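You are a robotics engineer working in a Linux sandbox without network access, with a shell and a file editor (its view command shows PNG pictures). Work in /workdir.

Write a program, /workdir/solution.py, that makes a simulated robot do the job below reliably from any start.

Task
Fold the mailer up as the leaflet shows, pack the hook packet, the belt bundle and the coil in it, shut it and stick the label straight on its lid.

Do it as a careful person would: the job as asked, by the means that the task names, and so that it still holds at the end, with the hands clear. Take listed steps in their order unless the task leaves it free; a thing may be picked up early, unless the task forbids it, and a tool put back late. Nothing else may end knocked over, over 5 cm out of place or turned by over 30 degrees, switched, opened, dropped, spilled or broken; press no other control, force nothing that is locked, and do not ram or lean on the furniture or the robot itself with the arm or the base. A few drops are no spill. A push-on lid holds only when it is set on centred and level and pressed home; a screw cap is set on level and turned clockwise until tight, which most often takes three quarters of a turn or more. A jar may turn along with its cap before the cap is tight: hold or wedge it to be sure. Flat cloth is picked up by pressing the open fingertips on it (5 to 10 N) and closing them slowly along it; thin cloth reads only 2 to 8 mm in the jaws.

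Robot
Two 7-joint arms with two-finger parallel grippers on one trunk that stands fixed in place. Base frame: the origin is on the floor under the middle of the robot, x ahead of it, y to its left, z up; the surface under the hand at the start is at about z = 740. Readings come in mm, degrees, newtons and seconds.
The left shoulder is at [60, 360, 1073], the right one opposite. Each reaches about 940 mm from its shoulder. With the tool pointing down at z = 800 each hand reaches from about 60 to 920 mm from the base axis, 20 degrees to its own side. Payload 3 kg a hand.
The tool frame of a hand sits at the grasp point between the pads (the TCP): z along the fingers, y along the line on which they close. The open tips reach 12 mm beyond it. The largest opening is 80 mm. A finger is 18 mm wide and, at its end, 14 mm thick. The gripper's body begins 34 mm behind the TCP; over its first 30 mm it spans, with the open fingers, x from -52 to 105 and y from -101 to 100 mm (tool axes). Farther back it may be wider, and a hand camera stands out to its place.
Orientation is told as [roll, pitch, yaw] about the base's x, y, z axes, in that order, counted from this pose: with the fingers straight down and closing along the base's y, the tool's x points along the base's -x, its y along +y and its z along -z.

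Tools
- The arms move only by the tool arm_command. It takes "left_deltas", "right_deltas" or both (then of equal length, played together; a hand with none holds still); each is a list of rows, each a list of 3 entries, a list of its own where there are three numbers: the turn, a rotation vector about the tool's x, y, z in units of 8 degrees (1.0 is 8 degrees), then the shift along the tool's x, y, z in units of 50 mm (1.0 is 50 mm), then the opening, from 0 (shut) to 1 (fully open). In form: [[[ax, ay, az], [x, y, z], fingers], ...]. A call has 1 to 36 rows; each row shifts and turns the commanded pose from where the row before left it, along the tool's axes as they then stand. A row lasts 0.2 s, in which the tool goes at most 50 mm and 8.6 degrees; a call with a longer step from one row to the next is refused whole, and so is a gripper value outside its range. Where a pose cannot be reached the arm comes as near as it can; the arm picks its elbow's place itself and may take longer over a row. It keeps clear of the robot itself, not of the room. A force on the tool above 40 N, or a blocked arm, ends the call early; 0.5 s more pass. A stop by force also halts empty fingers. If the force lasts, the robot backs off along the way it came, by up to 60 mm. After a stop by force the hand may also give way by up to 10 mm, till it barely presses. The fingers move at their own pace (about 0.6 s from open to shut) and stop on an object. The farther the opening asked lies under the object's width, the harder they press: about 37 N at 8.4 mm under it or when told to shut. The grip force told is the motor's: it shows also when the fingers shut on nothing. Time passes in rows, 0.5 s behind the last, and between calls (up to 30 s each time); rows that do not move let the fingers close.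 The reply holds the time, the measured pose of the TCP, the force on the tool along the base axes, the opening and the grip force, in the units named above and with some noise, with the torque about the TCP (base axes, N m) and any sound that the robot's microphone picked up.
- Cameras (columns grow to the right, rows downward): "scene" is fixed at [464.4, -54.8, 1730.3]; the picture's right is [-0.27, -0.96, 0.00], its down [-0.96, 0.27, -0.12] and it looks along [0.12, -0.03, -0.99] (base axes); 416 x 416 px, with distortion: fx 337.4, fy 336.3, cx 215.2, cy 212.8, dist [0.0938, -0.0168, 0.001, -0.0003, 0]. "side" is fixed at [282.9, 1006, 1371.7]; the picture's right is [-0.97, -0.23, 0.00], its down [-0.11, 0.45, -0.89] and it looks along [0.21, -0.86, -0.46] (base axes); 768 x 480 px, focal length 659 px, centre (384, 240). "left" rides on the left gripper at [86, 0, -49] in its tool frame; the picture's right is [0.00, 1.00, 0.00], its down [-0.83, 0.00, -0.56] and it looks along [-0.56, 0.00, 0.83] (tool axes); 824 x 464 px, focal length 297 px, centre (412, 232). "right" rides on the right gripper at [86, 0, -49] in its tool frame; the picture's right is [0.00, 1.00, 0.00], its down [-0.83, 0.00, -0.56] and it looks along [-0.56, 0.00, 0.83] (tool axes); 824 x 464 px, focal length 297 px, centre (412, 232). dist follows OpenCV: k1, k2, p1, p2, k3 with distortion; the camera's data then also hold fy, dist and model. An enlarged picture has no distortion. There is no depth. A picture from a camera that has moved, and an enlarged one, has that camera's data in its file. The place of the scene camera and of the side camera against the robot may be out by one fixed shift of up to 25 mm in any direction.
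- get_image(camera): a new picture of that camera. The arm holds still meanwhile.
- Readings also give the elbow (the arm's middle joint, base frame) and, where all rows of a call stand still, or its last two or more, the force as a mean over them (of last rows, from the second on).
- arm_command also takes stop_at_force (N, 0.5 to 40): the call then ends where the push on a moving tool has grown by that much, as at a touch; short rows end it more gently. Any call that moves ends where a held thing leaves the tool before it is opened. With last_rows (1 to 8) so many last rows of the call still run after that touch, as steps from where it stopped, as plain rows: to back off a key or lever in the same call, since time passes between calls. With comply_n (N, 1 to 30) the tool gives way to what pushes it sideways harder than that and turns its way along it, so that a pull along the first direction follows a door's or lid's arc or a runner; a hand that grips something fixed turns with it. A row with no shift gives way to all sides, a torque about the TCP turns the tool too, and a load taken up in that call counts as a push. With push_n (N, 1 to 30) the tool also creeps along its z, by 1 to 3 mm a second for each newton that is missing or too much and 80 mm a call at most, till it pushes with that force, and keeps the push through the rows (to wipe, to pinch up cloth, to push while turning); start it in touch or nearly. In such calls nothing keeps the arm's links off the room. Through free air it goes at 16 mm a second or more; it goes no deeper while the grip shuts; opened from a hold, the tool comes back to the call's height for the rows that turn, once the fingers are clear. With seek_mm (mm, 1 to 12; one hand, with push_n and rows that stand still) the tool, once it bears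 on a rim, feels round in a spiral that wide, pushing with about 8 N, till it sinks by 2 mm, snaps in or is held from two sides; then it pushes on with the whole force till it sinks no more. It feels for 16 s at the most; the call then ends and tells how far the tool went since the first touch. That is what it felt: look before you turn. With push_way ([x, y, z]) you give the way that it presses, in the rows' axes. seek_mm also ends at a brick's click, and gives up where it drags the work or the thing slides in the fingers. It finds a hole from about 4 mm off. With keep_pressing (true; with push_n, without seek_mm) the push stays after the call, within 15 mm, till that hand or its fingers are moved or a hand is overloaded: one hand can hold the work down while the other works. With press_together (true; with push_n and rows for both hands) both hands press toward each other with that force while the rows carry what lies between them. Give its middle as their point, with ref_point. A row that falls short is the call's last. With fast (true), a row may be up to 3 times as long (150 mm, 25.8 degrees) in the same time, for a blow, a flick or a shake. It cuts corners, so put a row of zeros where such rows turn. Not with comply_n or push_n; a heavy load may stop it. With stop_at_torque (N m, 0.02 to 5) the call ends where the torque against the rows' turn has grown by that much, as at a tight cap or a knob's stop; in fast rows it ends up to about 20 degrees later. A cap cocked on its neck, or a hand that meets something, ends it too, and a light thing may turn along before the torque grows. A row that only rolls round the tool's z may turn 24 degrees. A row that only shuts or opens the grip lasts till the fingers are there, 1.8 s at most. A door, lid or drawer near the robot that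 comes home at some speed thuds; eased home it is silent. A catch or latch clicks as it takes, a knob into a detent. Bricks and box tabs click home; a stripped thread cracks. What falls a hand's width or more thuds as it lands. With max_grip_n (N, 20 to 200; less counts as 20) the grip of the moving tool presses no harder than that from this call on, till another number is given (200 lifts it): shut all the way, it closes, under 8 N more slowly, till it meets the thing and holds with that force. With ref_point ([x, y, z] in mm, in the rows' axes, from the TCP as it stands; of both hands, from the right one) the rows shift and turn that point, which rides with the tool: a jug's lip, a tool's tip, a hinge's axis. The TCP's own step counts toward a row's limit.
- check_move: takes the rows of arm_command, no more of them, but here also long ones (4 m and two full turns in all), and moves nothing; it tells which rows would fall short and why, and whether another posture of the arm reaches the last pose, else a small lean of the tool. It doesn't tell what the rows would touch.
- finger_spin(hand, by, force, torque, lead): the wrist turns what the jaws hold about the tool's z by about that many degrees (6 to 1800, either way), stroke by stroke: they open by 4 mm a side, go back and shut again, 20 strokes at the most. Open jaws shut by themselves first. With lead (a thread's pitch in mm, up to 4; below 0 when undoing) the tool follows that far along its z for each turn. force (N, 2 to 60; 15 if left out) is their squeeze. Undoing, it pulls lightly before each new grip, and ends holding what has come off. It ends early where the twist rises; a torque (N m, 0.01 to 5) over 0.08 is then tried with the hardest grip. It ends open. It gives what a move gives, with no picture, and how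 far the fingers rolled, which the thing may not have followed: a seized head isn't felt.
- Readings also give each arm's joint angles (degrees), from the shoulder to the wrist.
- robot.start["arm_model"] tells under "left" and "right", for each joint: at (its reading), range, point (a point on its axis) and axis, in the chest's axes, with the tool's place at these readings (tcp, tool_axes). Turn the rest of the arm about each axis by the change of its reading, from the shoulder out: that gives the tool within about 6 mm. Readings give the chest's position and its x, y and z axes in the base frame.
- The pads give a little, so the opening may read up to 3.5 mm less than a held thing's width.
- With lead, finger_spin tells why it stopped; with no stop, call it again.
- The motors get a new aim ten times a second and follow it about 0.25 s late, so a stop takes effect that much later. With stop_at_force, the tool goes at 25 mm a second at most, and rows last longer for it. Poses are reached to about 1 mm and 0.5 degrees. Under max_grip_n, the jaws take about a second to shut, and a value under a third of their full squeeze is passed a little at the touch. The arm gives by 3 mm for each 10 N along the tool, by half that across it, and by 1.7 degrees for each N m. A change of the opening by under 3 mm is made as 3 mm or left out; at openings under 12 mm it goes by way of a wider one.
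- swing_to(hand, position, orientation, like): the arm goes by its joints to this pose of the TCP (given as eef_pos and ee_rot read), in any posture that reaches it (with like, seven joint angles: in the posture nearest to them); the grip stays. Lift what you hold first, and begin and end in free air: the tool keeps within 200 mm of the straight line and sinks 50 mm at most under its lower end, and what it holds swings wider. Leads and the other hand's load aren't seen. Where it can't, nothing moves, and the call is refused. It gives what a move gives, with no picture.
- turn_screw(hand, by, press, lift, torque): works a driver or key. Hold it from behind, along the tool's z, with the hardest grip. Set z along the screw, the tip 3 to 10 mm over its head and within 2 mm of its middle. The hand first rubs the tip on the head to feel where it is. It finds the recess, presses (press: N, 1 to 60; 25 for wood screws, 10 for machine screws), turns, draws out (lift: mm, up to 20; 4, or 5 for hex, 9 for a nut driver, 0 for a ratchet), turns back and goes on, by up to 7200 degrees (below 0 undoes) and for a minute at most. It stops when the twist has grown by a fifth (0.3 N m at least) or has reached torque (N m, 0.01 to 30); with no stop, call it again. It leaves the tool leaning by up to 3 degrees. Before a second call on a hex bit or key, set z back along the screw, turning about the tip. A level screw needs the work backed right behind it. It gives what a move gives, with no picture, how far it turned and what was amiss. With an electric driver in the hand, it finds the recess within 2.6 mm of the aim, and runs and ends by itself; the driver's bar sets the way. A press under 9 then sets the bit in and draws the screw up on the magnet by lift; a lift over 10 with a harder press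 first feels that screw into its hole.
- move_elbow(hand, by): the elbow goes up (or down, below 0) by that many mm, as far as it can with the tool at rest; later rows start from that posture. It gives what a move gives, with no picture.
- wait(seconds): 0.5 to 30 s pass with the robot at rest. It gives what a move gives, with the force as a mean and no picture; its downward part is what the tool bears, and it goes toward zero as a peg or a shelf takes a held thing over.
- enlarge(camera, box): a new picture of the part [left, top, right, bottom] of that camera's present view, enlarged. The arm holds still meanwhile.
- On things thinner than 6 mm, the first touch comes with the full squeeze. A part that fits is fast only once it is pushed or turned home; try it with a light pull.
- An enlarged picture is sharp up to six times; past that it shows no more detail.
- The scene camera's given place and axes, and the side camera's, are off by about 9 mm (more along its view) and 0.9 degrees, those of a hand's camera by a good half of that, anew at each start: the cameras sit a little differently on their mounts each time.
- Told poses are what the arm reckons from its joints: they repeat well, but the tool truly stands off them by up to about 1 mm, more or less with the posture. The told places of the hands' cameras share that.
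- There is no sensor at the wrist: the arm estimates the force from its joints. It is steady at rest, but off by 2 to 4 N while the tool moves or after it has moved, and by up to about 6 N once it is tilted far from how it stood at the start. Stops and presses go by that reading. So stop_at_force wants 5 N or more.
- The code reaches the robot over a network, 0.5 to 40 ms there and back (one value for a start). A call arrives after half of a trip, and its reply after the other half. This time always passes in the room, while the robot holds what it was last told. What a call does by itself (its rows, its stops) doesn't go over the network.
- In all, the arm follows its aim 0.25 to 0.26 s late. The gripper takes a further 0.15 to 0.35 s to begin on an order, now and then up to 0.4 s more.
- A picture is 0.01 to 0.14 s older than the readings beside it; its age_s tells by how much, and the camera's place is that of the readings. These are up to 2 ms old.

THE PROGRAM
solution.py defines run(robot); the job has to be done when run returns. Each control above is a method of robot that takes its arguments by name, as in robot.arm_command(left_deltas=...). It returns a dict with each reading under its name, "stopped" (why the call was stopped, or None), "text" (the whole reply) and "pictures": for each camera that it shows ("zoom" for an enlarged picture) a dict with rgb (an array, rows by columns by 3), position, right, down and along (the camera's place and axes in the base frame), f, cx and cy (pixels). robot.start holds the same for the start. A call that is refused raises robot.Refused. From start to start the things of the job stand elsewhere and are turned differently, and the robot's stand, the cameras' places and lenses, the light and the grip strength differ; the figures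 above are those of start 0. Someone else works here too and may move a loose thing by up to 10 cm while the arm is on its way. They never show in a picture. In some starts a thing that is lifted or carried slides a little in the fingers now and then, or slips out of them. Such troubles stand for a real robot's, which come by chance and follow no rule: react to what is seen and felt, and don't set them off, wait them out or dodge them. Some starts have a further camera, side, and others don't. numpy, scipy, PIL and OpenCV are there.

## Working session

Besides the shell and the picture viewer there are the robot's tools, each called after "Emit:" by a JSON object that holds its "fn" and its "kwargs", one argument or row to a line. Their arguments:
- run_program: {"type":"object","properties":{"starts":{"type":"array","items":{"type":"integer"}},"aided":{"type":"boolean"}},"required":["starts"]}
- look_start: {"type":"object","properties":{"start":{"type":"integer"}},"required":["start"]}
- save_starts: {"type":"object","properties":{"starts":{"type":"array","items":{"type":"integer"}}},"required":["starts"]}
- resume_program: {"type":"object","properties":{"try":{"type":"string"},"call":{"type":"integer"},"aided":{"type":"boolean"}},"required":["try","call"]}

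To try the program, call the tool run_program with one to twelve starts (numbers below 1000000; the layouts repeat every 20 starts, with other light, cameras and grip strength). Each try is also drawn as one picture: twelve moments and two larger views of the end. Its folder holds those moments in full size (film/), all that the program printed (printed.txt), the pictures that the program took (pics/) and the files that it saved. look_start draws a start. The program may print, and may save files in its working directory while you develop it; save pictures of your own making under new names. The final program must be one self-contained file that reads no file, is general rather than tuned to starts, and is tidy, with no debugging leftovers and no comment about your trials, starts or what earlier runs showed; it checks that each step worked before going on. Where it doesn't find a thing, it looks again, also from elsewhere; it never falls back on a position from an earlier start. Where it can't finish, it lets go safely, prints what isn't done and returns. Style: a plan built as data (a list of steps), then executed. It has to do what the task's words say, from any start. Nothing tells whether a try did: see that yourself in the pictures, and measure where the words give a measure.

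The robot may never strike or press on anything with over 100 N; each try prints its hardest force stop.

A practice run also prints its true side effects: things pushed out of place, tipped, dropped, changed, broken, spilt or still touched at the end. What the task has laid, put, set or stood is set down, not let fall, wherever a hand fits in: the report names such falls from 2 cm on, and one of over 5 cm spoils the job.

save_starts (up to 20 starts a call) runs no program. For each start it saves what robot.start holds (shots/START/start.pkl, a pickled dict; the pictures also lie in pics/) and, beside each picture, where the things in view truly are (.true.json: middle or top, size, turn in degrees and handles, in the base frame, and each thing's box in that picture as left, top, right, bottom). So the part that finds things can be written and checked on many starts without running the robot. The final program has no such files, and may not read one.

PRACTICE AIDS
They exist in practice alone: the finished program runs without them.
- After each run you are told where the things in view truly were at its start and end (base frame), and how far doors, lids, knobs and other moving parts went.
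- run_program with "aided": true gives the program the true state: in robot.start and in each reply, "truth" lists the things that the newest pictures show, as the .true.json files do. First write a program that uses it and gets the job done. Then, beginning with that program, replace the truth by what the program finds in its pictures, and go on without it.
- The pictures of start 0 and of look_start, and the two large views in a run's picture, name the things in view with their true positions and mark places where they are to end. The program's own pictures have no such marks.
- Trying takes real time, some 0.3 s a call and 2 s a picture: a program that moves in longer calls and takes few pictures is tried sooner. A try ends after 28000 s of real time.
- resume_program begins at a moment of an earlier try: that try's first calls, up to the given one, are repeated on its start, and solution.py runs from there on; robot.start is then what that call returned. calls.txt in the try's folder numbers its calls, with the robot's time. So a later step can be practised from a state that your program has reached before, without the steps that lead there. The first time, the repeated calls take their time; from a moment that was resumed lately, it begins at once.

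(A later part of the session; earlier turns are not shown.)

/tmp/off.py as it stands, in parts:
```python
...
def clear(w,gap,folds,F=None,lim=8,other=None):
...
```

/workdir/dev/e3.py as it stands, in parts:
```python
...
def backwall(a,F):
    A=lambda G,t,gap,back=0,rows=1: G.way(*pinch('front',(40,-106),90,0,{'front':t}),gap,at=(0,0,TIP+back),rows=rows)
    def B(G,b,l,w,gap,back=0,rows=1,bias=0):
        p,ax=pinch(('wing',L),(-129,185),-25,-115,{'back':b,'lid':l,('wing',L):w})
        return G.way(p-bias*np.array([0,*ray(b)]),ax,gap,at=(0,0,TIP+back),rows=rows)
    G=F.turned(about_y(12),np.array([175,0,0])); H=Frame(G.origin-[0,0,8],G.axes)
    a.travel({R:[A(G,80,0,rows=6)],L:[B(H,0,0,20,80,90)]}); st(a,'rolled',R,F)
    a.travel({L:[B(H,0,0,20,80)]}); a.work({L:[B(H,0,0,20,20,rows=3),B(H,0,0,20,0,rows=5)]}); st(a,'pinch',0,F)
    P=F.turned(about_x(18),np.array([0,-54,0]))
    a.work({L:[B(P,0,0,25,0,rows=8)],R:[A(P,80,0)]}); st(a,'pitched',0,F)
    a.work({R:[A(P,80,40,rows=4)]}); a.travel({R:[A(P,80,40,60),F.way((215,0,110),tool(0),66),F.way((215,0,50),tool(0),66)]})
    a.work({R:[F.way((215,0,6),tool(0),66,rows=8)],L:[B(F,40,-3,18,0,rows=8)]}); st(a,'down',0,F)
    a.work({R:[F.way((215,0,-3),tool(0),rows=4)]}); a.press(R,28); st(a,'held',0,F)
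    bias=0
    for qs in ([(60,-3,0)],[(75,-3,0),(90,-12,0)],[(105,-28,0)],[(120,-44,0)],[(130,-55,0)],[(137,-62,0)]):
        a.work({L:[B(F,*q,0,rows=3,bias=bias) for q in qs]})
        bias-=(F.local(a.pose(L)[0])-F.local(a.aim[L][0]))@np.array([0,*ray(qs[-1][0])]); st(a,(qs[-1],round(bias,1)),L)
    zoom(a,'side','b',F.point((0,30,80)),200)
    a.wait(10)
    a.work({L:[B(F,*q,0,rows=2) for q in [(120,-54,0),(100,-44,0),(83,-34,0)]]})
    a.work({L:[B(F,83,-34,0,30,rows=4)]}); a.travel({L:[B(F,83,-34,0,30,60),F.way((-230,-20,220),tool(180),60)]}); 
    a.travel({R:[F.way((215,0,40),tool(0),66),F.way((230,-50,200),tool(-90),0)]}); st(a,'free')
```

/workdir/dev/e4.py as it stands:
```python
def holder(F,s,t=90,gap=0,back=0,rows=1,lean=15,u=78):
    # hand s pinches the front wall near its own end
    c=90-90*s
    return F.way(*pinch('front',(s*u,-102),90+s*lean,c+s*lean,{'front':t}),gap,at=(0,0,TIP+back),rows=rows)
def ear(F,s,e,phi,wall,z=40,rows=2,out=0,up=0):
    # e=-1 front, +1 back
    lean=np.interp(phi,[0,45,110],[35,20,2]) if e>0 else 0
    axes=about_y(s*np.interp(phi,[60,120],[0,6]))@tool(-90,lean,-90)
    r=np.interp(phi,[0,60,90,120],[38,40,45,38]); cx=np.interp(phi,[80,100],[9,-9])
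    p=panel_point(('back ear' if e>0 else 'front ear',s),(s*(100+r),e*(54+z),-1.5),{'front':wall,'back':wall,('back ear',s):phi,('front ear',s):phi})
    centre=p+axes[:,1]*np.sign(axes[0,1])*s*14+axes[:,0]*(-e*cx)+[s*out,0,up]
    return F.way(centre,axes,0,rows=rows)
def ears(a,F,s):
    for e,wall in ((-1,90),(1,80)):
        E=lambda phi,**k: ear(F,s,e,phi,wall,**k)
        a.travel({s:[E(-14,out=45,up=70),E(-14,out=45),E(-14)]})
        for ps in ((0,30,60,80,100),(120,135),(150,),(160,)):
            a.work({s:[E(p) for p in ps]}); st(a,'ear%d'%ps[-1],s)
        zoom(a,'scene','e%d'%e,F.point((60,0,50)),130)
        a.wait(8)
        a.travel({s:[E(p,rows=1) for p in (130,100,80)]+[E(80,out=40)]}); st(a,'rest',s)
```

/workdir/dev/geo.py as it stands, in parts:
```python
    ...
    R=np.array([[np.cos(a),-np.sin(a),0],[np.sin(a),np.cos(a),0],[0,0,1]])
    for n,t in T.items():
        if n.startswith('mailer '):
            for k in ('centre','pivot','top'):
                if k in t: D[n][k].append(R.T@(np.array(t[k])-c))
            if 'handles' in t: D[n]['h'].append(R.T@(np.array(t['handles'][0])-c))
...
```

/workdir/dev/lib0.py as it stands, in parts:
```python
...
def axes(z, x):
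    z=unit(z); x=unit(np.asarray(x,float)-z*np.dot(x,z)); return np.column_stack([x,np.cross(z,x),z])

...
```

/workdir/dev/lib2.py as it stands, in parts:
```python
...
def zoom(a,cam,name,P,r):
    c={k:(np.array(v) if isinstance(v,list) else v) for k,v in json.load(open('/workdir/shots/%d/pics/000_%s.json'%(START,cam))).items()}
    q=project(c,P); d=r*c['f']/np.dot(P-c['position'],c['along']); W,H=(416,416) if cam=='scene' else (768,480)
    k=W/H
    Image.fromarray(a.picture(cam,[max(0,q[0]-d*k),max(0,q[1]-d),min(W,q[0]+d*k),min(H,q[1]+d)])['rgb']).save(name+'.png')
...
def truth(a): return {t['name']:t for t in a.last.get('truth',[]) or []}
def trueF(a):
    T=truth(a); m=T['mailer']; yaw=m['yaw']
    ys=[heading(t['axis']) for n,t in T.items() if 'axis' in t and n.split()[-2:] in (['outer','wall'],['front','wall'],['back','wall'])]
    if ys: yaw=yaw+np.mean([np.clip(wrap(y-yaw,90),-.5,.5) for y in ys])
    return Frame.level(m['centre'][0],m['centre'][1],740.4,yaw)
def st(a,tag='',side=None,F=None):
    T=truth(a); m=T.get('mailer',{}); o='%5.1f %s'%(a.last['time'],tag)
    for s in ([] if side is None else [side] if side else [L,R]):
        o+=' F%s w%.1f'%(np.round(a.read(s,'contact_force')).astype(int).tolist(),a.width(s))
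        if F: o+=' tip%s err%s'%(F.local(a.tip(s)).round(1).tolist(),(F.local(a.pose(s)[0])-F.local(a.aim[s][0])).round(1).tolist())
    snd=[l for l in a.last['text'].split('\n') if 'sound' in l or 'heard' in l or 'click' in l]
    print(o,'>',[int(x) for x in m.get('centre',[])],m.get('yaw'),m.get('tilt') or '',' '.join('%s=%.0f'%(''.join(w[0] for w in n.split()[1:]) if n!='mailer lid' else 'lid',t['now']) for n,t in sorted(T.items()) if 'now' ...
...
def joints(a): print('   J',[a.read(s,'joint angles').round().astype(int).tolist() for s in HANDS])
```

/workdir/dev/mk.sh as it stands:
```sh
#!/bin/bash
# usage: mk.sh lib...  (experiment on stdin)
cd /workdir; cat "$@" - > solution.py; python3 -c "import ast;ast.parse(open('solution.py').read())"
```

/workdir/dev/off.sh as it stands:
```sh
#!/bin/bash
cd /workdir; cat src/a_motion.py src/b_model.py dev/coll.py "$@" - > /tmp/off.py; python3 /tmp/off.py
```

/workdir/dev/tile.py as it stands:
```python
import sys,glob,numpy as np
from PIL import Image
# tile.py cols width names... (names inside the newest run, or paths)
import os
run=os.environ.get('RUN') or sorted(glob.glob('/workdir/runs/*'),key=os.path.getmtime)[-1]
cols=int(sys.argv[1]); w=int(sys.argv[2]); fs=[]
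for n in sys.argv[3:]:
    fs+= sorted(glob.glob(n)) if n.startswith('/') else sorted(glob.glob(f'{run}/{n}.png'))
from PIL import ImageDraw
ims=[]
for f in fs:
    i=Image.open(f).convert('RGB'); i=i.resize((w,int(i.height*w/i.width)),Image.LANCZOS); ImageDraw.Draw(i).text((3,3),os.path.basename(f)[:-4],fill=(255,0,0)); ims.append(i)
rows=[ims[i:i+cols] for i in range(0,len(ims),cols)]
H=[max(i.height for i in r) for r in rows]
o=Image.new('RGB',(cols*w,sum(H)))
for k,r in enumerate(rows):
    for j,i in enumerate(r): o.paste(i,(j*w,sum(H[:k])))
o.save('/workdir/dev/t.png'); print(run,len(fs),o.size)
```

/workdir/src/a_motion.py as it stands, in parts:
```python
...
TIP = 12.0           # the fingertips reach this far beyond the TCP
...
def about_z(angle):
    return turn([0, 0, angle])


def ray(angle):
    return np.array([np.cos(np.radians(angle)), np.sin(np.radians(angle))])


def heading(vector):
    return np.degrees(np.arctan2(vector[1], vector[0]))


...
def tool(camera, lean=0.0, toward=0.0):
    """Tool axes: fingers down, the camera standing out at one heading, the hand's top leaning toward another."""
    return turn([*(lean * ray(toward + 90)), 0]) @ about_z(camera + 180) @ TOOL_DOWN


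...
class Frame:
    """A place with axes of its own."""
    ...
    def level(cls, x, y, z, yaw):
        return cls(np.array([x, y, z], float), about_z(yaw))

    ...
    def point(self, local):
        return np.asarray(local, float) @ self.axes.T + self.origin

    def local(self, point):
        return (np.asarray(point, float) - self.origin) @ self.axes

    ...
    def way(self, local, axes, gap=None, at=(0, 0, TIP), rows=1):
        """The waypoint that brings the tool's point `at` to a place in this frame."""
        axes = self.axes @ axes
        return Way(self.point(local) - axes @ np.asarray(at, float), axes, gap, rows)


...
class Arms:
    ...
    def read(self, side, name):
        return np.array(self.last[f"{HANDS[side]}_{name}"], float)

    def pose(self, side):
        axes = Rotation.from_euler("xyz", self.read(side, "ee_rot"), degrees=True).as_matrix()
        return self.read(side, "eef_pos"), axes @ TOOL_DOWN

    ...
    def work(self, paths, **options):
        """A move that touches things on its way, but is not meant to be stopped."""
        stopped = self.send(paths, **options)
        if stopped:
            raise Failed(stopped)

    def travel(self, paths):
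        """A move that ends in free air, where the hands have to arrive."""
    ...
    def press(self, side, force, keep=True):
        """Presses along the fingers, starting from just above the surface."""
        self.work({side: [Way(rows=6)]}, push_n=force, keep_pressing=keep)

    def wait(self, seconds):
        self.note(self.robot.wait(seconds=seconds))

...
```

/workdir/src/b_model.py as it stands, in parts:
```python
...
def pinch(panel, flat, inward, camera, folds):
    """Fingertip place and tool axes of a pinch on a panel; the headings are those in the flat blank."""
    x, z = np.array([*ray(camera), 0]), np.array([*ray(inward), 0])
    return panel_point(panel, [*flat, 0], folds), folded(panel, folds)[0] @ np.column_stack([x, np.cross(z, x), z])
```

Emit:
{"fn": "resume_program", "kwargs": {
  "try": "runs/037_start0",
  "call": 23,
  "aided": true
}}

```text
start 0: the program ran to its end; ended at 121 s after 36 calls; force stops 0; side effects: none; picture: runs/045_start0/film.png
truly, at the start (base frame, mm): mailer middle [458.0, -29.0, 741.0], turned -102.0 degrees; hook packet middle [670.0, 162.0, 748.0], turned -180.0 degrees; mailer inside top [462.0, -30.0, 743.0], turned -102.0 degrees; belt bundle middle [433.0, 276.0, 748.0], turned 98.0 degrees; coil middle [629.0, 254.0, 748.0], turned -105.0 degrees; label middle [618.0, -351.0, 815.0], turned -90.0 degrees; mailer left inner wall middle [501.0, 179.0, 741.0], turned to 0.0 degrees (shut 90.0, open 0.0); mailer right back ear middle [518.0, -168.0, 741.0], turned to 0.0 degrees (shut 90.0, open 0.0); mailer right wall top middle [422.0, -202.0, 741.0], turned to 0.0 degrees (shut 90.0, open 0.0); mailer right outer wall middle [430.0, -164.0, 741.0], turned to -0.0 degrees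 (shut 90.0, open 0.0); mailer left wall top middle [494.0, 143.0, 741.0], turned to 0.0 degrees (shut 90.0, open 0.0); mailer right inner wall middle [414.0, -238.0, 741.0], turned to 0.0 degrees (shut 90.0, open 0.0); mailer right lid wing middle [605.0, -180.0, 741.0], turned to 0.0 degrees (shut 90.0, open 0.0); mailer left outer wall middle [486.0, 106.0, 741.0], turned to -0.0 degrees (shut 90.0, open 0.0); mailer right front ear middle [347.0, -133.0, 741.0], turned to -0.0 degrees (shut 90.0, open 0.0); mailer left front ear middle [398.0, 110.0, 741.0], turned to -0.0 degrees (shut 90.0, open 0.0)
truly, at the end (base frame, mm): mailer middle [463.0, 6.0, 749.0], turned -90.0 degrees; hook packet middle [669.0, 170.0, 748.0], turned 177.0 degrees; mailer inside top [467.0, 6.0, 750.0], turned -90.0 degrees; belt bundle middle [432.0, 280.0, 748.0], turned 98.0 degrees; coil middle [629.0, 254.0, 748.0], turned -105.0 degrees; label middle [618.0, -351.0, 815.0], turned -90.0 degrees; mailer right front ear middle [405.0, -118.0, 790.0], turned to 0.4 degrees (shut 90.0, open 0.0); mailer right inner wall middle [463.0, -207.0, 750.0], turned to 0.3 degrees (shut 90.0, open 0.0); mailer right wall top middle [463.0, -170.0, 750.0], turned to -0.3 degrees (shut 90.0, open 0.0); mailer left front ear middle [405.0, 130.0, 790.0], turned to 0.1 degrees (shut 90.0, open 0.0); mailer left inner wall middle [463.0, 219.0, 753.0], turned to 1.3 degrees (shut 90.0, open 0.0); mailer left lid wing middle [597.0, 124.0, 829.0], turned to 2.9 degrees (shut 90.0, open 0.0); mailer left wall top middle [463.0, 182.0, 751.0], turned to 1.3 degrees (shut 90.0, open 0.0); mailer right outer wall middle [463.0, -132.0, 750.0], turned to 0.4 degrees (shut 90.0, open 0.0); mailer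 left back ear middle [535.0, 130.0, 769.0], turned to -0.8 degrees (shut 90.0, open 0.0); mailer left outer wall middle [463.0, 144.0, 750.0], turned to 1.0 degrees (shut 90.0, open 0.0)
truly, parts that move: mailer left inner wall turns from 90 (shut) to 0 (open) degrees: 0 at the start, 0 to 1.6 on the way, 1.3 at the end; mailer right back ear turns from 90 (shut) to 0 (open) degrees: 0 at the start, 0 to 0.3 on the way, 0.3 at the end; mailer right wall top turns from 90 (shut) to 0 (open) degrees: 0 at the start, -0.6 to 4.8 on the way, -0.3 at the end; mailer right outer wall turns from 90 (shut) to 0 (open) degrees: -0 at the start, -5.2 to 2.5 on the way, 0.4 at the end; mailer left wall top turns from 90 (shut) to 0 (open) degrees: 0 at the start, 0 to 4.7 on the way, 1.3 at the end; mailer right inner wall turns from 90 (shut) to 0 (open) degrees: 0 at the start, 0 to 4.9 on the way, 0.3 at the end; mailer right lid wing turns from 90 (shut) to 0 (open) degrees: 0 at the start, 0 to 1.3 on the way, 1.3 at the end; mailer left outer wall turns from 90 (shut) to 0 (open) degrees: -0 at the start, -0 to 2.4 on the way, 1 at the end
 49.1 pinch F[-1, 2, 0] w2.5 > [477, 4, 743] -92.0 1 fw=39
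 52.2 90 F[1, 1, 2] w2.5 tip[41.0, -53.5, 53.2] err[0.9, 0.4, 1.7] > [478, 4, 742] -92.0  fw=88
 54.3 118 F[2, -1, 5] w2.5 tip[41.2, -29.2, 47.4] err[1.1, 0.4, 2.0] > [476, 3, 741] -92.0  fw=117
 55.4 128 F[2, -2, 6] w2.5 tip[41.4, -21.7, 42.4] err[1.3, 0.2, 2.0] > [476, 3, 741] -92.0  fw=127
 68.1 80 F[2, 2, 0] w2.5 tip[41.0, -62.8, 53.1] err[1.0, 0.2, 0.4] > [476, 3, 742] -92.0  fw=79
 70.8 rolled F[-2, 2, 0] w2.5 tip[54.4, -63.7, 79.8] err[0.4, -0.7, 0.2] > [477, -1, 776] -92.0 12 fw=77 riw=4 row=2 rwt=4
 75.3 pinch F[-1, -2, 2] w2.5 tip[-117.5, 183.5, 68.1] err[-0.3, -1.5, -0.5] F[1, 1, 0] w2.5 tip[54.4, -63.0, 80.3] err[0.4, -0.1, 0.6] > [478, -1, 777] -92.0 12 fw=77 llw=20 lid=2 row=2 rwt=5
 77.4 pitched F[0, -2, 1] w2.5 tip[-125.5, 167.3, 88.6] err[0.0, -0.7, -1.6] F[0, 4, -1] w2.5 tip[40.9, -77.9, 47.5] err[0.9, 0.9, 0.2] > [475, 3, 759] -91.0 18 fw=79 llw=24
 84.8 down F[-1, -3, 0] w2.5 tip[-127.3, 147.6, 91.1] err[-0.0, -1.7, -1.1] F[2, 1, 3] w66.7 tip[215.8, 0.3, 8.9] err[0.8, 0.2, 2.9] > [465, 5, 755] -91.0 5 bw=17 llw=15 lid=15 riw=3 row=-2 rwt=2
 87.9 held F[-1, -4, 0] w2.5 tip[-126.7, 147.6, 91.2] err[0.6, -1.8, -1.0] F[-2, 0, 28] w66.7 tip[215.4, 0.5, 2.3] err[0.0, 0.0, 0.0] > [465, 5, 758] -91.0 3 bw=22 llw=15 lid=14 riw=5 row=-5 rwt=4
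 89.6 ((60, -3, 0), np.float64(1.0)) F[2, -2, -1] w2.5 > [464, 6, 752] -90.0 2 bw=45 llw=-2 lid=12 riw=3 row=-4 rwt=2
 91.6 ((90, -12, 0), np.float64(1.7)) F[3, 0, 2] w2.5 > [463, 6, 743] -90.0 1 low=2 lid=2
 92.9 ((105, -28, 0), np.float64(0.8)) F[6, 2, 5] w2.8 > [462, 6, 742] -90.0  low=2 lwt=4 lid=-7
 94.0 ((120, -44, 0), np.float64(-3.3)) F[4, 2, 20] w2.5 > [462, 6, 742] -90.0  llw=-2 low=2 lwt=4 lid=-24
 95.2 ((130, -55, 0), np.float64(-6.2)) F[0, 1, 15] w2.5 > [462, 6, 741] -90.0  llw=-2 low=2 lwt=5 lid=-39
 96.3 ((137, -62, 0), np.float64(-9.0)) F[0, 0, 12] w2.5 > [462, 6, 741] -90.0  lbe=-2 llw=-2 low=2 lwt=5
121.2 free > [463, 6, 749] -90.0 8 llw=3
```

```bash
cd /workdir; python3 - <<'E'
s=open('dev/e3.py').read()
i=s.index("    a.work({R:[F.way((215,0,6)"); j=s.index("    zoom(a,'side','b'")
s=s[:i]+'''    a.work({R:[F.way((215,0,6),tool(0),66,rows=8)],L:[B(Frame(F.point((0,4,0)),F.axes),30,0,25,0,rows=8)]}); st(a,'down',0,F)
    a.work({R:[F.way((215,0,-3),tool(0),rows=4)]}); a.press(R,28); st(a,'held',0,F)
    bias=1
    for qs in ([(45,0,12),(60,-3,0),(75,-3,0),(90,-12,0)],[(110,-30,0)],[(122,-42,0)],[(131,-51,0)],[(137,-56,0)],[(139,-58,0)]):
        a.work({L:[B(F,*q,0,rows=3,bias=bias) for q in qs]}); b=qs[-1][0]
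        e=(F.local(a.pose(L)[0])-F.local(a.aim[L][0]))@np.array([0,*ray(b)])-1
        if b<=90: bias-=e
        else: F=Frame(F.point((0,np.clip(e/ray(b)[0],-6,6),0)),F.axes)
        st(a,(b,round(float(e),1),int(F.origin[0])),L)
'''+s[j:]
s=s.replace("[(120,-54,0),(100,-44,0),(83,-34,0)]","[(120,-50,0),(100,-40,0),(84,-30,0)]").replace("83,-34","84,-30")
open('dev/e3.py','w').write(s)
E
dev/mk.sh src/a_motion.py src/b_model.py dev/lib2.py dev/e3.py dev/e4.py <<'E'
def exp(a):
    F=Frame.level(476,3,740.4,-92)
    a.gap[R]=0
    backwall(a,F); F=trueF(a)
    a.travel({L:[holder(F,L,80,60,70)]}); a.travel({L:[holder(F,L,80,60)]}); a.work({L:[holder(F,L,80,20,rows=3),holder(F,L,80,0,rows=5)]})
    a.work({L:[holder(Frame(F.origin-[0,0,6],F.axes),L,90,rows=5)]}); st(a,'holds',L,F); print(len(a.last['text']))
E
grep -n "wait\| 68.1" runs/045_start0/calls.txt
```

```text
22:22 32.5 s wait
35:35 65.0 s wait
36:36 68.1 s arm_command
53:53 107.2 s wait
```

Emit:
{"fn": "resume_program", "kwargs": {
  "try": "runs/045_start0",
  "call": 36,
  "aided": true
}}

```text
start 0: the program ran to its end; ended at 130 s after 27 calls; force stops 0; side effects: sample box front is still touched; picture: runs/046_start0/film.png
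truly, at the start (base frame, mm): mailer middle [458.0, -29.0, 741.0], turned -102.0 degrees; hook packet middle [670.0, 162.0, 748.0], turned -180.0 degrees; mailer inside top [462.0, -30.0, 743.0], turned -102.0 degrees; belt bundle middle [433.0, 276.0, 748.0], turned 98.0 degrees; coil middle [629.0, 254.0, 748.0], turned -105.0 degrees; label middle [618.0, -351.0, 815.0], turned -90.0 degrees; mailer left inner wall middle [501.0, 179.0, 741.0], turned to 0.0 degrees (shut 90.0, open 0.0); mailer right back ear middle [518.0, -168.0, 741.0], turned to 0.0 degrees (shut 90.0, open 0.0); mailer right wall top middle [422.0, -202.0, 741.0], turned to 0.0 degrees (shut 90.0, open 0.0); mailer right outer wall middle [430.0, -164.0, 741.0], turned to -0.0 degrees (shut 90.0, open 0.0); mailer left wall top middle [494.0, 143.0, 741.0], turned to 0.0 degrees (shut 90.0, open 0.0); mailer right inner wall middle [414.0, -238.0, 741.0], turned to 0.0 degrees (shut 90.0, open 0.0); mailer right lid wing middle [605.0, -180.0, 741.0], turned to 0.0 degrees (shut 90.0, open 0.0); mailer left outer wall middle [486.0, 106.0, 741.0], turned to -0.0 degrees (shut 90.0, open 0.0); mailer right front ear middle [347.0, -133.0, 741.0], turned to -0.0 degrees (shut 90.0, open 0.0); mailer left front ear middle [398.0, 110.0, 741.0], turned to -0.0 degrees (shut 90.0, open 0.0)
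truly, at the end (base frame, mm): mailer middle [471.0, 6.0, 743.0], turned -90.0 degrees; hook packet middle [668.0, 170.0, 748.0], turned 176.0 degrees; mailer inside top [475.0, 6.0, 744.0], turned -90.0 degrees; belt bundle middle [433.0, 282.0, 748.0], turned 100.0 degrees; coil middle [629.0, 254.0, 748.0], turned -105.0 degrees; label middle [618.0, -351.0, 815.0], turned -90.0 degrees; mailer left front ear middle [417.0, 130.0, 777.0], turned to 0.1 degrees (shut 90.0, open 0.0); mailer front wall middle [417.0, 6.0, 778.0], turned to 88.7 degrees (shut 90.0, open 0.0); mailer left outer wall middle [471.0, 144.0, 743.0], turned to 0.6 degrees (shut 90.0, open 0.0); mailer left wall top middle [471.0, 182.0, 743.0], turned to 0.9 degrees (shut 90.0, open 0.0); mailer left back ear middle [537.0, 130.0, 772.0], turned to -1.3 degrees (shut 90.0, open 0.0); mailer back wall middle [538.0, 6.0, 774.0], turned to 70.3 degrees (shut 90.0, open 0.0); mailer left inner wall middle [471.0, 219.0, 745.0], turned to 1.0 degrees (shut 90.0, open 0.0); mailer left lid wing middle [588.0, 124.0, 842.0], turned to 5.1 degrees (shut 90.0, open 0.0); mailer lid middle [590.0, 6.0, 840.0], turned to -28.8 degrees (shut 90.0, open 0.0); mailer right front ear middle [418.0, -118.0, 777.0], turned to 0.1 degrees (shut 90.0, open 0.0)
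truly, parts that move: mailer left inner wall turns from 90 (shut) to 0 (open) degrees: 0 at the start, 0 to 2.7 on the way, 1 at the end; mailer right back ear turns from 90 (shut) to 0 (open) degrees: 0 at the start, -2.2 to 0.8 on the way, -1.3 at the end; mailer right wall top turns from 90 (shut) to 0 (open) degrees: 0 at the start, -0.6 to 4.9 on the way, -0.5 at the end; mailer right outer wall turns from 90 (shut) to 0 (open) degrees: -0 at the start, -2.2 to 2.5 on the way, 0.3 at the end; mailer left wall top turns from 90 (shut) to 0 (open) degrees: 0 at the start, 0 to 4.6 on the way, 0.9 at the end; mailer right inner wall turns from 90 (shut) to 0 (open) degrees: 0 at the start, 0 to 4.2 on the way, 0.4 at the end; mailer right lid wing turns from 90 (shut) to 0 (open) degrees: 0 at the start, 0 to 1.3 on the way, 1.3 at the end; mailer left outer wall turns from 90 (shut) to 0 (open) degrees: -0 at the start, -0 to 2.4 on the way, 0.6 at the end
 70.8 rolled F[0, 2, -1] w2.5 tip[53.6, -63.7, 79.1] err[-0.3, -0.7, -0.5] > [476, 0, 776] -92.0 12 fw=78 riw=4 row=2 rwt=5
 75.5 pinch F[0, -2, 2] w2.5 tip[-118.0, 184.6, 67.8] err[-0.7, -0.4, -0.8] F[1, 3, -2] w2.5 tip[52.9, -63.2, 79.5] err[-1.1, -0.2, -0.1] > [477, 1, 777] -92.0 12 fw=77 llw=20 lid=2 row=2 rwt=5
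 77.6 pitched F[0, -2, 1] w2.5 tip[-125.4, 168.0, 89.5] err[0.1, -0.0, -0.7] F[1, 3, 0] w2.5 tip[39.0, -79.1, 47.3] err[-0.9, -0.3, -0.0] > [474, 5, 759] -92.0 18 fw=79 llw=24
 85.0 down F[-1, -3, 1] w2.5 tip[-125.1, 163.1, 79.9] err[0.4, -0.4, -0.7] F[1, 1, 4] w66.7 tip[214.1, -0.0, 7.6] err[-1.0, -0.1, 1.6] > [474, 5, 752] -91.0 4 bw=13 llw=22 lid=13 riw=2
 88.1 held F[-1, -3, 0] w2.5 tip[-125.0, 162.9, 79.8] err[0.5, -0.6, -0.7] F[-2, -1, 27] w66.5 tip[213.6, -0.0, 2.4] err[0.0, 0.0, 0.0] > [474, 5, 755] -91.0 3 bw=15 llw=21 lid=14 riw=3 row=-2 rwt=2
 92.0 (90, -0.6, 476) F[4, 0, 3] w2.5 > [470, 6, 742] -90.0  low=2
 93.2 (110, 2.2, 470) F[6, 1, 15] w2.8 > [470, 6, 741] -90.0  low=2 lwt=4 lid=-14
 94.3 (122, 1.2, 467) F[2, 0, 14] w2.5 > [470, 6, 742] -90.0  lbe=-2 llw=-2 low=2 lwt=5 lid=-36
 95.4 (131, 0.8, 466) F[1, -1, 11] w2.5 > [470, 6, 742] -90.0  lbe=-3 llw=-2 low=2 lwt=5
 96.7 (137, 0.2, 466) F[0, -2, 10] w2.5 > [470, 6, 742] -90.0  lbe=-3 llw=-2 low=2 lwt=5
 97.8 (139, -0.0, 466) F[1, -2, 10] w2.5 > [470, 6, 742] -90.0  lbe=-3 llw=-2 low=2 lwt=4
122.5 free > [470, 6, 745] -90.0 4 liw=2 llw=5 lwt=2
130.3 holds F[-1, 0, 1] w2.8 tip[-78.8, -52.9, 43.0] err[-0.7, 1.1, -0.5] > [471, 6, 743] -90.0 1 bw=70 fw=89 llw=5 lid=-29
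752
```

```bash
cd /workdir; python3 - <<'E'
s=open('dev/lib2.py').read()
s=s.replace("    snd=[","""    for n,t in T.items():
        if n.endswith('back ear') and abs(t['now'])<8 and 'mailer back wall' not in T and m and not m.get('tilt',0)>1:
            q=about_z(m['yaw']).T@(np.array(t['centre'])-m['centre']); o+=' BW~%.0f'%heading([q[1]-54,t['centre'][2]-741.9]); break
    snd=[""")
open('dev/lib2.py','w').write(s)
E
grep -n "wait\| 97.8\|122.5" runs/046_start0/calls.txt
dev/mk.sh src/a_motion.py src/b_model.py dev/lib2.py dev/e3.py dev/e4.py <<'E'
def exp(a):
    F=Frame.level(466,3,740.4,-92); a.gap[L]=0
    def B(G,b,l,w,gap,back=0,rows=1,bias=1.6):
        p,ax=pinch(('wing',L),(-129,185),-25,-115,{'back':b,'lid':l,('wing',L):w})
        return G.way(p-bias*np.array([0,*ray(b)]),ax,gap,at=(0,0,TIP+back),rows=rows)
    a.work({L:[B(F,139,-58,0,0)]}); st(a,'139',L,F); print([ (n,t['centre']) for n,t in truth(a).items() if 'ear' in n or 'lid' in n])
    a.work({L:[B(F,146,-60,0,0,rows=3)]}); st(a,'146',L,F)
    a.work({L:[B(F,152,-62,0,0,rows=3)]}); st(a,'152',L,F)
    a.wait(8)
    for q in [(120,-42,0),(100,-32,0),(86,-24,0)]: a.work({L:[B(F,*q,0,rows=3,bias=0)]}); st(a,q,L)
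    a.work({L:[B(F,86,-24,0,30,rows=5)]}); st(a,'open'); a.travel({L:[B(F,86,-24,0,30,60)]}); st(a,'out')
    a.travel({L:[F.way((-230,-20,220),tool(180),60)]}); st(a,'away')
    a.travel({R:[F.way((215,0,40),tool(0),66)]}); st(a,'free'); a.wait(2); st(a); a.wait(5); st(a)
    zoom(a,'side','c',F.point((0,30,80)),200)
E
```

```text
22:22 32.5 s wait
35:35 65.0 s wait
51:51 97.8 s arm_command
52:52 97.8 s enlarge
53:53 108.7 s wait
59:59 122.5 s arm_command
```

Emit:
{"fn": "resume_program", "kwargs": {
  "try": "runs/046_start0",
  "call": 51,
  "aided": true
}}

```text
start 0: the program ran to its end; ended at 132 s after 18 calls; force stops 0; side effects: none; picture: runs/047_start0/film.png
truly, at the start (base frame, mm): mailer middle [458.0, -29.0, 741.0], turned -102.0 degrees; hook packet middle [670.0, 162.0, 748.0], turned -180.0 degrees; mailer inside top [462.0, -30.0, 743.0], turned -102.0 degrees; belt bundle middle [433.0, 276.0, 748.0], turned 98.0 degrees; coil middle [629.0, 254.0, 748.0], turned -105.0 degrees; label middle [618.0, -351.0, 815.0], turned -90.0 degrees; mailer left inner wall middle [501.0, 179.0, 741.0], turned to 0.0 degrees (shut 90.0, open 0.0); mailer right back ear middle [518.0, -168.0, 741.0], turned to 0.0 degrees (shut 90.0, open 0.0); mailer right wall top middle [422.0, -202.0, 741.0], turned to 0.0 degrees (shut 90.0, open 0.0); mailer right outer wall middle [430.0, -164.0, 741.0], turned to -0.0 degrees (shut 90.0, open 0.0); mailer left wall top middle [494.0, 143.0, 741.0], turned to 0.0 degrees (shut 90.0, open 0.0); mailer right inner wall middle [414.0, -238.0, 741.0], turned to 0.0 degrees (shut 90.0, open 0.0); mailer right lid wing middle [605.0, -180.0, 741.0], turned to 0.0 degrees (shut 90.0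, open 0.0); mailer left outer wall middle [486.0, 106.0, 741.0], turned to -0.0 degrees (shut 90.0, open 0.0); mailer right front ear middle [347.0, -133.0, 741.0], turned to -0.0 degrees (shut 90.0, open 0.0); mailer left front ear middle [398.0, 110.0, 741.0], turned to -0.0 degrees (shut 90.0, open 0.0)
truly, at the end (base frame, mm): mailer middle [471.0, 6.0, 743.0], turned -90.0 degrees; hook packet middle [668.0, 170.0, 748.0], turned 176.0 degrees; mailer inside top [475.0, 6.0, 744.0], turned -90.0 degrees; belt bundle middle [433.0, 281.0, 748.0], turned 99.0 degrees; coil middle [629.0, 254.0, 748.0], turned -105.0 degrees; label middle [618.0, -351.0, 815.0], turned -90.0 degrees; mailer right inner wall middle [471.0, -207.0, 744.0], turned to 0.5 degrees (shut 90.0, open 0.0); mailer right wall top middle [471.0, -170.0, 743.0], turned to -0.5 degrees (shut 90.0, open 0.0); mailer right outer wall middle [471.0, -132.0, 743.0], turned to 0.3 degrees (shut 90.0, open 0.0); mailer right front ear middle [409.0, -118.0, 777.0], turned to 0.1 degrees (shut 90.0, open 0.0); mailer right back ear middle [536.0, -117.0, 773.0], turned to -15.8 degrees (shut 90.0, open 0.0); mailer right lid wing middle [565.0, -112.0, 852.0], turned to 1.3 degrees (shut 90.0, open 0.0); mailer left lid wing middle [565.0, 124.0, 853.0], turned to 3.5 degrees (shut 90.0, open 0.0); mailer left inner wall middle [471.0, 219.0, 752.0], turned to 3.0 degrees (shut 90.0, open 0.0); mailer front wall middle [409.0, 6.0, 778.0], turned to 74.2 degrees (shut 90.0, open 0.0); mailer left front ear middle [409.0, 130.0, 777.0], turned to 0.1 degrees (shut 90.0, open 0.0)
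truly, parts that move: mailer left inner wall turns from 90 (shut) to 0 (open) degrees: 0 at the start, 0 to 5.1 on the way, 3 at the end; mailer right back ear turns from 90 (shut) to 0 (open) degrees: 0 at the start, -34.2 to 0.8 on the way, -15.8 at the end; mailer right wall top turns from 90 (shut) to 0 (open) degrees: 0 at the start, -0.5 to 0 on the way, -0.5 at the end; mailer right outer wall turns from 90 (shut) to 0 (open) degrees: -0 at the start, -5 to 2.5 on the way, 0.3 at the end; mailer left wall top turns from 90 (shut) to 0 (open) degrees: 0 at the start, 0 to 5.7 on the way, 4 at the end; mailer right inner wall turns from 90 (shut) to 0 (open) degrees: 0 at the start, 0 to 4.2 on the way, 0.5 at the end; mailer right lid wing turns from 90 (shut) to 0 (open) degrees: 0 at the start, 0 to 1.3 on the way, 1.3 at the end; mailer left outer wall turns from 90 (shut) to 0 (open) degrees: -0 at the start, -0.5 to 2.5 on the way, 2.4 at the end
 98.5 139 F[1, -1, 12] w2.5 tip[-129.1, 12.7, 107.7] err[-0.1, -0.1, 0.7] BW~135 > [470, 6, 742] -90.0  lbe=-4 liw=4 llw=-2 low=2 lwt=4 rbe=-3
[('mailer left lid wing', [482.0, 124.0, 839.0]), ('mailer left back ear', [501.0, 130.0, 765.0]), ('mailer right back ear', [501.0, -118.0, 765.0]), ('mailer left front ear', [407.0, 130.0, 773.0]), ('mailer right front ear', [408.0, -118.0, 774.0])]
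 99.6 146 F[2, 0, 20] w2.5 tip[-129.9, 3.2, 103.6] err[-0.9, 0.7, 2.5] > [470, 6, 743] -90.0 1 lbe=-10 liw=5 low=2 lwt=5 rbe=-10 row=-3
100.8 152 F[2, 1, 26] w2.8 tip[-130.3, -4.7, 99.6] err[-1.3, 0.8, 4.4] > [470, 6, 744] -90.0 1 lbe=-19 liw=5 low=2 lwt=6 rbe=-19 riw=2 row=-5
110.4 (120, -42, 0) F[1, 2, 3] w2.5 > [470, 6, 742] -90.0  lbe=-16 llw=-2 low=2 lwt=4 lid=-44 rbe=-16
111.5 (100, -32, 0) F[0, 2, 5] w2.5 > [471, 6, 741] -90.0  lbe=-16 llw=-2 low=2 lwt=4 lid=-34 rbe=-16
112.7 (86, -24, 0) F[-1, 4, 4] w2.5 > [471, 6, 741] -90.0  lbe=-16 llw=-2 low=2 lwt=4 lid=-27 rbe=-16
115.0 open > [471, 6, 742] -90.0  lbe=-16 llw=4 low=2 lwt=4 lid=-27 rbe=-16
118.2 out > [471, 6, 742] -90.0  lbe=-16 liw=4 llw=4 low=2 lwt=4 rbe=-16
121.2 away > [471, 6, 742] -90.0  bw=84 fw=74 liw=4 llw=4 rbe=-16
124.1 free > [471, 6, 743] -90.0 2 bw=83 fw=74 liw=3 llw=4 rbe=-16
126.7  > [471, 6, 743] -90.0 2 bw=83 fw=74 liw=3 llw=4 rbe=-16
132.2  > [471, 6, 743] -90.0 2 bw=83 fw=74 liw=3 llw=4 rbe=-16
```

```bash
cd /workdir
python3 - <<'E'
s=open('dev/e4.py').read()
s=s.replace("np.interp(phi,[0,45,110],[35,20,2])","np.interp(phi,[-25,0,45,110],[40,33,20,2])")
s=s.replace("a.travel({s:[E(-14,out=45,up=70),E(-14,out=45),E(-14)]})","p0=-14 if e<0 else -34; a.travel({s:[E(-5,out=50,up=80),E(p0,out=50),E(p0)]})")
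open('dev/e4.py','w').write(s)
E
dev/off.sh dev/e4.py <<'E'
for phi,out in ((-34,50),(-34,0),(-16,0),(0,0),(30,0)):
    f={'front':90,'back':83,'lid':-27,('front ear',R):90,('back ear',R):max(phi,-16)}
    w=ear(O,R,1,phi,80,out=out)
    print(phi,(w.point+12*w.axes[:,2]).round(),clear(w,0,f,lim=12))
E
dev/mk.sh src/a_motion.py src/b_model.py dev/lib2.py dev/e3.py dev/e4.py <<'E'
def exp(a):
    F=Frame.level(470.5,6,740.4,-90)
    a.travel({L:[holder(F,L,76,60,70)],R:[F.way((230,-50,180),tool(-90),0)]}); a.travel({L:[holder(F,L,76,60)]}); a.work({L:[holder(F,L,76,20,rows=3),holder(F,L,76,0,rows=5)]}); st(a,'pinch',L,F)
    a.work({L:[holder(Frame(F.origin-[0,0,7],F.axes),L,90,rows=5)]}); st(a,'holds',L,F)
    ears(a,F,R)
E
tail -2 runs/047_start0/calls.txt
```

```text
-34 [195.  90.  43.] body/back 7, body/lid 2, body/wingR -20, body/backearR 8, cam/topR 9, cam/innerR 9
-34 [145.  90.  43.] body/back 7, body/lid -30, body/wingR -20, body/backearR 8, block/wingR 1, cam/outerR 9, f+/wingR 2, f+/backearR -8, f-/backearR -3
-16 [150.  80.  44.] body/lid 3, body/wingR 3, block/wingR 8, f+/wingR 9, f+/backearR -13, f-/backearR 2
0 [152.  70.  46.] body/lid 9, body/wingR 9, block/wingR 11, f+/backearR -12, f-/backearR 2
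30 [149.  51.  48.] f+/backearR -11, f-/backearR 5
68 132.2 s wait
69 132.2 s enlarge
```

```bash
cd /workdir; python3 - <<'E'
s=open('dev/e4.py').read()
i=s.index("def ears(")
s=s[:i]+'''def hook(F,s,u,v,z=42,rows=1):
    # rear finger's pad at (u,v)
    return F.way((s*u,v-35,z),tool(90+90*s,55,90-90*s),70,rows=rows)
def ears(a,F,s):
    for e,wall in ((-1,90),(1,80)):
        E=lambda phi,**k: ear(F,s,e,phi,wall,**k)
        if e>0:
            a.travel({s:[hook(F,s,190,92,130),hook(F,s,175,92,65),hook(F,s,134,92)]}); joints(a)
            a.work({s:[hook(F,s,134,60,rows=3),hook(F,s,124,38,rows=3),hook(F,s,112,26,rows=3)]}); st(a,'hooked',s)
            a.travel({s:[hook(F,s,140,50),hook(F,s,190,60,110)]}); st(a,'let go')
        p0=-14 if e<0 else 10; a.travel({s:[E(p0,out=40,up=70),E(p0,out=25),E(p0)]})
        for ps in ((30,60,80,100),(120,135),(150,),(160,)):
            a.work({s:[E(p) for p in ps]}); st(a,'ear%d'%ps[-1],s)
        zoom(a,'side','e%d'%e,F.point((60,0,50)),130)
        a.wait(8)
        a.travel({s:[E(p,rows=1) for p in (130,100,80)]+[E(80,out=40)]}); st(a,'rest',s)
'''
open('dev/e4.py','w').write(s)
E
dev/off.sh dev/e4.py <<'E'
for u,v,z,phi in ((175,92,65,-16),(134,92,42,-16),(134,60,42,0),(124,38,42,40),(112,26,42,65)):
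    f={'front':90,'back':83,'lid':-22,('front ear',R):90,('back ear',R):phi}
    print(u,v,clear(hook(O,R,u,v,z),70,f,lim=14))
E
dev/mk.sh src/a_motion.py src/b_model.py dev/lib2.py dev/e3.py dev/e4.py <<'E'
def exp(a):
    F=Frame.level(470.5,6,740.4,-90)
    a.travel({L:[holder(F,L,76,60,70)],R:[F.way((230,-50,180),tool(-90),0)]}); a.travel({L:[holder(F,L,76,60)]}); a.work({L:[holder(F,L,76,20,rows=3),holder(F,L,76,0,rows=5)]}); st(a,'pinch',L,F)
    a.work({L:[holder(Frame(F.origin-[0,0,7],F.axes),L,90,rows=5)]}); st(a,'holds',L,F)
    ears(a,F,R)
E
```

```text
175 92 
134 92 body/wingR 14
134 60 body/wingR 14, f+/backearR -16
124 38 body/wingR 7, f+/backearR -20
112 26 body/wingR -2, f+/backearR -23, f-/front 7, f-/frontearR 5
```

```bash
cd /workdir; sed -i 's/hook(F,s,124,38,rows=3),hook(F,s,112,26,rows=3)/hook(F,s,128,42,rows=2),hook(F,s,120,27,rows=3)/; s/v-35,z),tool(90+90\*s,55,90-90\*s),70/v-27,z),tool(90+90*s,55,90-90*s),54/' dev/e4.py solution.py; grep -c "v-27" solution.py
```

```text
1
```

Emit:
{"fn": "resume_program", "kwargs": {
  "try": "runs/047_start0",
  "call": 68,
  "aided": true
}}

```text
start 0: the program ran to its end; ended at 199 s after 28 calls; force stops 0; side effects: sample box front is still touched; picture: runs/048_start0/film.png
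truly, at the start (base frame, mm): mailer middle [458.0, -29.0, 741.0], turned -102.0 degrees; hook packet middle [670.0, 162.0, 748.0], turned -180.0 degrees; mailer inside top [462.0, -30.0, 743.0], turned -102.0 degrees; belt bundle middle [433.0, 276.0, 748.0], turned 98.0 degrees; coil middle [629.0, 254.0, 748.0], turned -105.0 degrees; label middle [618.0, -351.0, 815.0], turned -90.0 degrees; mailer left inner wall middle [501.0, 179.0, 741.0], turned to 0.0 degrees (shut 90.0, open 0.0); mailer right back ear middle [518.0, -168.0, 741.0], turned to 0.0 degrees (shut 90.0, open 0.0); mailer right wall top middle [422.0, -202.0, 741.0], turned to 0.0 degrees (shut 90.0, open 0.0); mailer right outer wall middle [430.0, -164.0, 741.0], turned to -0.0 degrees (shut 90.0, open 0.0); mailer left wall top middle [494.0, 143.0, 741.0], turned to 0.0 degrees (shut 90.0, open 0.0); mailer right inner wall middle [414.0, -238.0, 741.0], turned to 0.0 degrees (shut 90.0, open 0.0); mailer right lid wing middle [605.0, -180.0, 741.0], turned to 0.0 degrees (shut 90.0, open 0.0); mailer left outer wall middle [486.0, 106.0, 741.0], turned to -0.0 degrees (shut 90.0, open 0.0); mailer right front ear middle [347.0, -133.0, 741.0], turned to -0.0 degrees (shut 90.0, open 0.0); mailer left front ear middle [398.0, 110.0, 741.0], turned to -0.0 degrees (shut 90.0, open 0.0)
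truly, at the end (base frame, mm): mailer middle [472.0, 5.0, 742.0], turned -90.0 degrees; hook packet middle [668.0, 170.0, 748.0], turned 176.0 degrees; mailer inside top [476.0, 5.0, 743.0], turned -90.0 degrees; belt bundle middle [431.0, 285.0, 748.0], turned 97.0 degrees; coil middle [629.0, 254.0, 748.0], turned -105.0 degrees; label middle [618.0, -351.0, 815.0], turned -90.0 degrees; mailer left front ear middle [418.0, 129.0, 775.0], turned to -0.6 degrees (shut 90.0, open 0.0); mailer right back ear middle [520.0, -103.0, 781.0], turned to 69.7 degrees (shut 90.0, open 0.0); mailer right wall top middle [472.0, -170.0, 742.0], turned to 1.1 degrees (shut 90.0, open 0.0); mailer right outer wall middle [472.0, -133.0, 742.0], turned to 0.0 degrees (shut 90.0, open 0.0); mailer right inner wall middle [472.0, -208.0, 743.0], turned to 0.5 degrees (shut 90.0, open 0.0); mailer front wall middle [418.0, 5.0, 776.0], turned to 89.3 degrees (shut 90.0, open 0.0); mailer right front ear middle [442.0, -93.0, 775.0], turned to 94.2 degrees (shut 90.0, open 0.0); mailer left outer wall middle [472.0, 143.0, 742.0], turned to 0.4 degrees (shut 90.0, open 0.0); mailer right lid wing middle [600.0, -112.0, 832.0], turned to 1.2 degrees (shut 90.0, open 0.0); mailer left wall top middle [473.0, 181.0, 742.0], turned to 1.1 degrees (shut 90.0, open 0.0)
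truly, parts that move: mailer left inner wall turns from 90 (shut) to 0 (open) degrees: 0 at the start, 0 to 3.8 on the way, 3.7 at the end; mailer right back ear turns from 90 (shut) to 0 (open) degrees: 0 at the start, -34.2 to 150.2 on the way, 69.7 at the end; mailer right wall top turns from 90 (shut) to 0 (open) degrees: 0 at the start, -0.6 to 1.7 on the way, 1.1 at the end; mailer right outer wall turns from 90 (shut) to 0 (open) degrees: -0 at the start, -5 to 0.3 on the way, 0 at the end; mailer left wall top turns from 90 (shut) to 0 (open) degrees: 0 at the start, 0 to 5.7 on the way, 1.1 at the end; mailer right inner wall turns from 90 (shut) to 0 (open) degrees: 0 at the start, 0 to 2.3 on the way, 0.5 at the end; mailer right lid wing turns from 90 (shut) to 0 (open) degrees: 0 at the start, 0 to 1.3 on the way, 1.2 at the end; mailer left outer wall turns from 90 (shut) to 0 (open) degrees: -0 at the start, -0 to 2.7 on the way, 0.4 at the end
140.0 pinch F[-1, 0, 2] w2.8 tip[-78.3, -65.9, 47.8] err[-0.3, -0.3, -0.2] > [470, 6, 743] -90.0 2 bw=83 fw=74 lbe=-16 liw=3 llw=4 low=2 lwt=3 lid=-27
141.5 holds F[-3, 3, 12] w2.8 tip[-78.2, -53.8, 46.5] err[-0.2, 0.2, 4.0] > [470, 6, 741] -90.0  bw=81 fw=90 lbe=-16 liw=4 llw=4 low=3 lwt=4 lid=-28
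146.4 ear100 F[-1, -2, -2] w0.0 > [472, 6, 742] -89.0  fw=90 rbe=-16 rfe=98
147.7 ear135 F[0, 0, -1] w0.0 > [471, 5, 742] -90.0  bw=81 fw=90 lbe=-16 rbe=-16 rfe=133
148.6 ear150 F[2, 0, 0] w0.0 > [471, 5, 742] -90.0  bw=81 fw=90 lbe=-16 rbe=-16 rfe=147
149.6 ear160 F[0, -1, -2] w0.0 > [471, 5, 742] -90.0  bw=81 fw=90 lbe=-16 rbe=-16 rfe=158
160.9 rest F[0, 2, 0] w0.0 > [471, 5, 742] -90.0  fw=90 lbe=-16 rbe=-16 rfe=94
   J [[31, 18, 10, 146, 53, 10, -102], [-54, 66, 60, 135, 8, 12, 72]]
168.4 hooked F[5, -9, 3] w54.5 > [467, 5, 743] -92.0 1 fw=90 lbe=-16 rbe=18 rfe=94 row=-2 rwt=2
170.3 let go BW~85 > [471, 6, 742] -90.0  fw=90 lbe=-16 rbe=2
181.7 ear100 F[0, 1, 1] w0.0 > [472, 6, 742] -90.0  bw=84 fw=90 rbe=103 rfe=94
183.4 ear135 F[-1, 1, 2] w0.0 > [473, 6, 742] -90.0  bw=79 fw=89 rbe=132 rfe=94
184.4 ear150 F[-1, 0, 1] w0.0 > [473, 6, 742] -90.0  bw=77 fw=89 rbe=144 rfe=94
185.3 ear160 F[-2, 0, 0] w0.0 > [473, 6, 742] -90.0  bw=74 fw=89 lid=-32 rbe=150 rfe=94
198.7 rest F[-1, 1, 0] w0.0 > [472, 5, 742] -90.0  fw=89 rbe=70 rfe=94
```

```bash
cd /workdir; ls runs/048_start0/film; sed -n '69,100p' runs/048_start0/calls.txt | awk '{printf "%s %s %s | ",$1,$2,$4}'; python3 dev/tile.py 2 640 e-1 e1 /workdir/runs/048_start0/film/*1[01]*
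```

```text
00_97s.png
01_109s.png
02_116s.png
03_123s.png
04_132s.png
05_140s.png
06_148s.png
07_159s.png
08_168s.png
09_178s.png
10_194s.png
11_199s.png
69 135.7 arm_command | 70 137.1 arm_command | 71 140.0 arm_command | 72 141.5 arm_command | 73 144.2 arm_command | 74 146.4 arm_command | 75 147.7 arm_command | 76 148.6 arm_command | 77 149.6 arm_command | 78 149.6 enlarge | 79 158.6 wait | 80 160.9 arm_command | 81 166.2 arm_command | 82 168.4 arm_command | 83 170.3 arm_command | 84 175.7 arm_command | 85 176.6 arm_command | 86 177.5 arm_command | 87 178.5 arm_command | 88 181.7 arm_command | 89 183.4 arm_command | 90 184.4 arm_command | 91 185.3 arm_command | 92 185.3 enlarge | 93 194.2 wait | 94 196.8 arm_command | 95 197.7 arm_command | 96 198.7 arm_command | /workdir/runs/048_start0 6 (1280, 1200)
```

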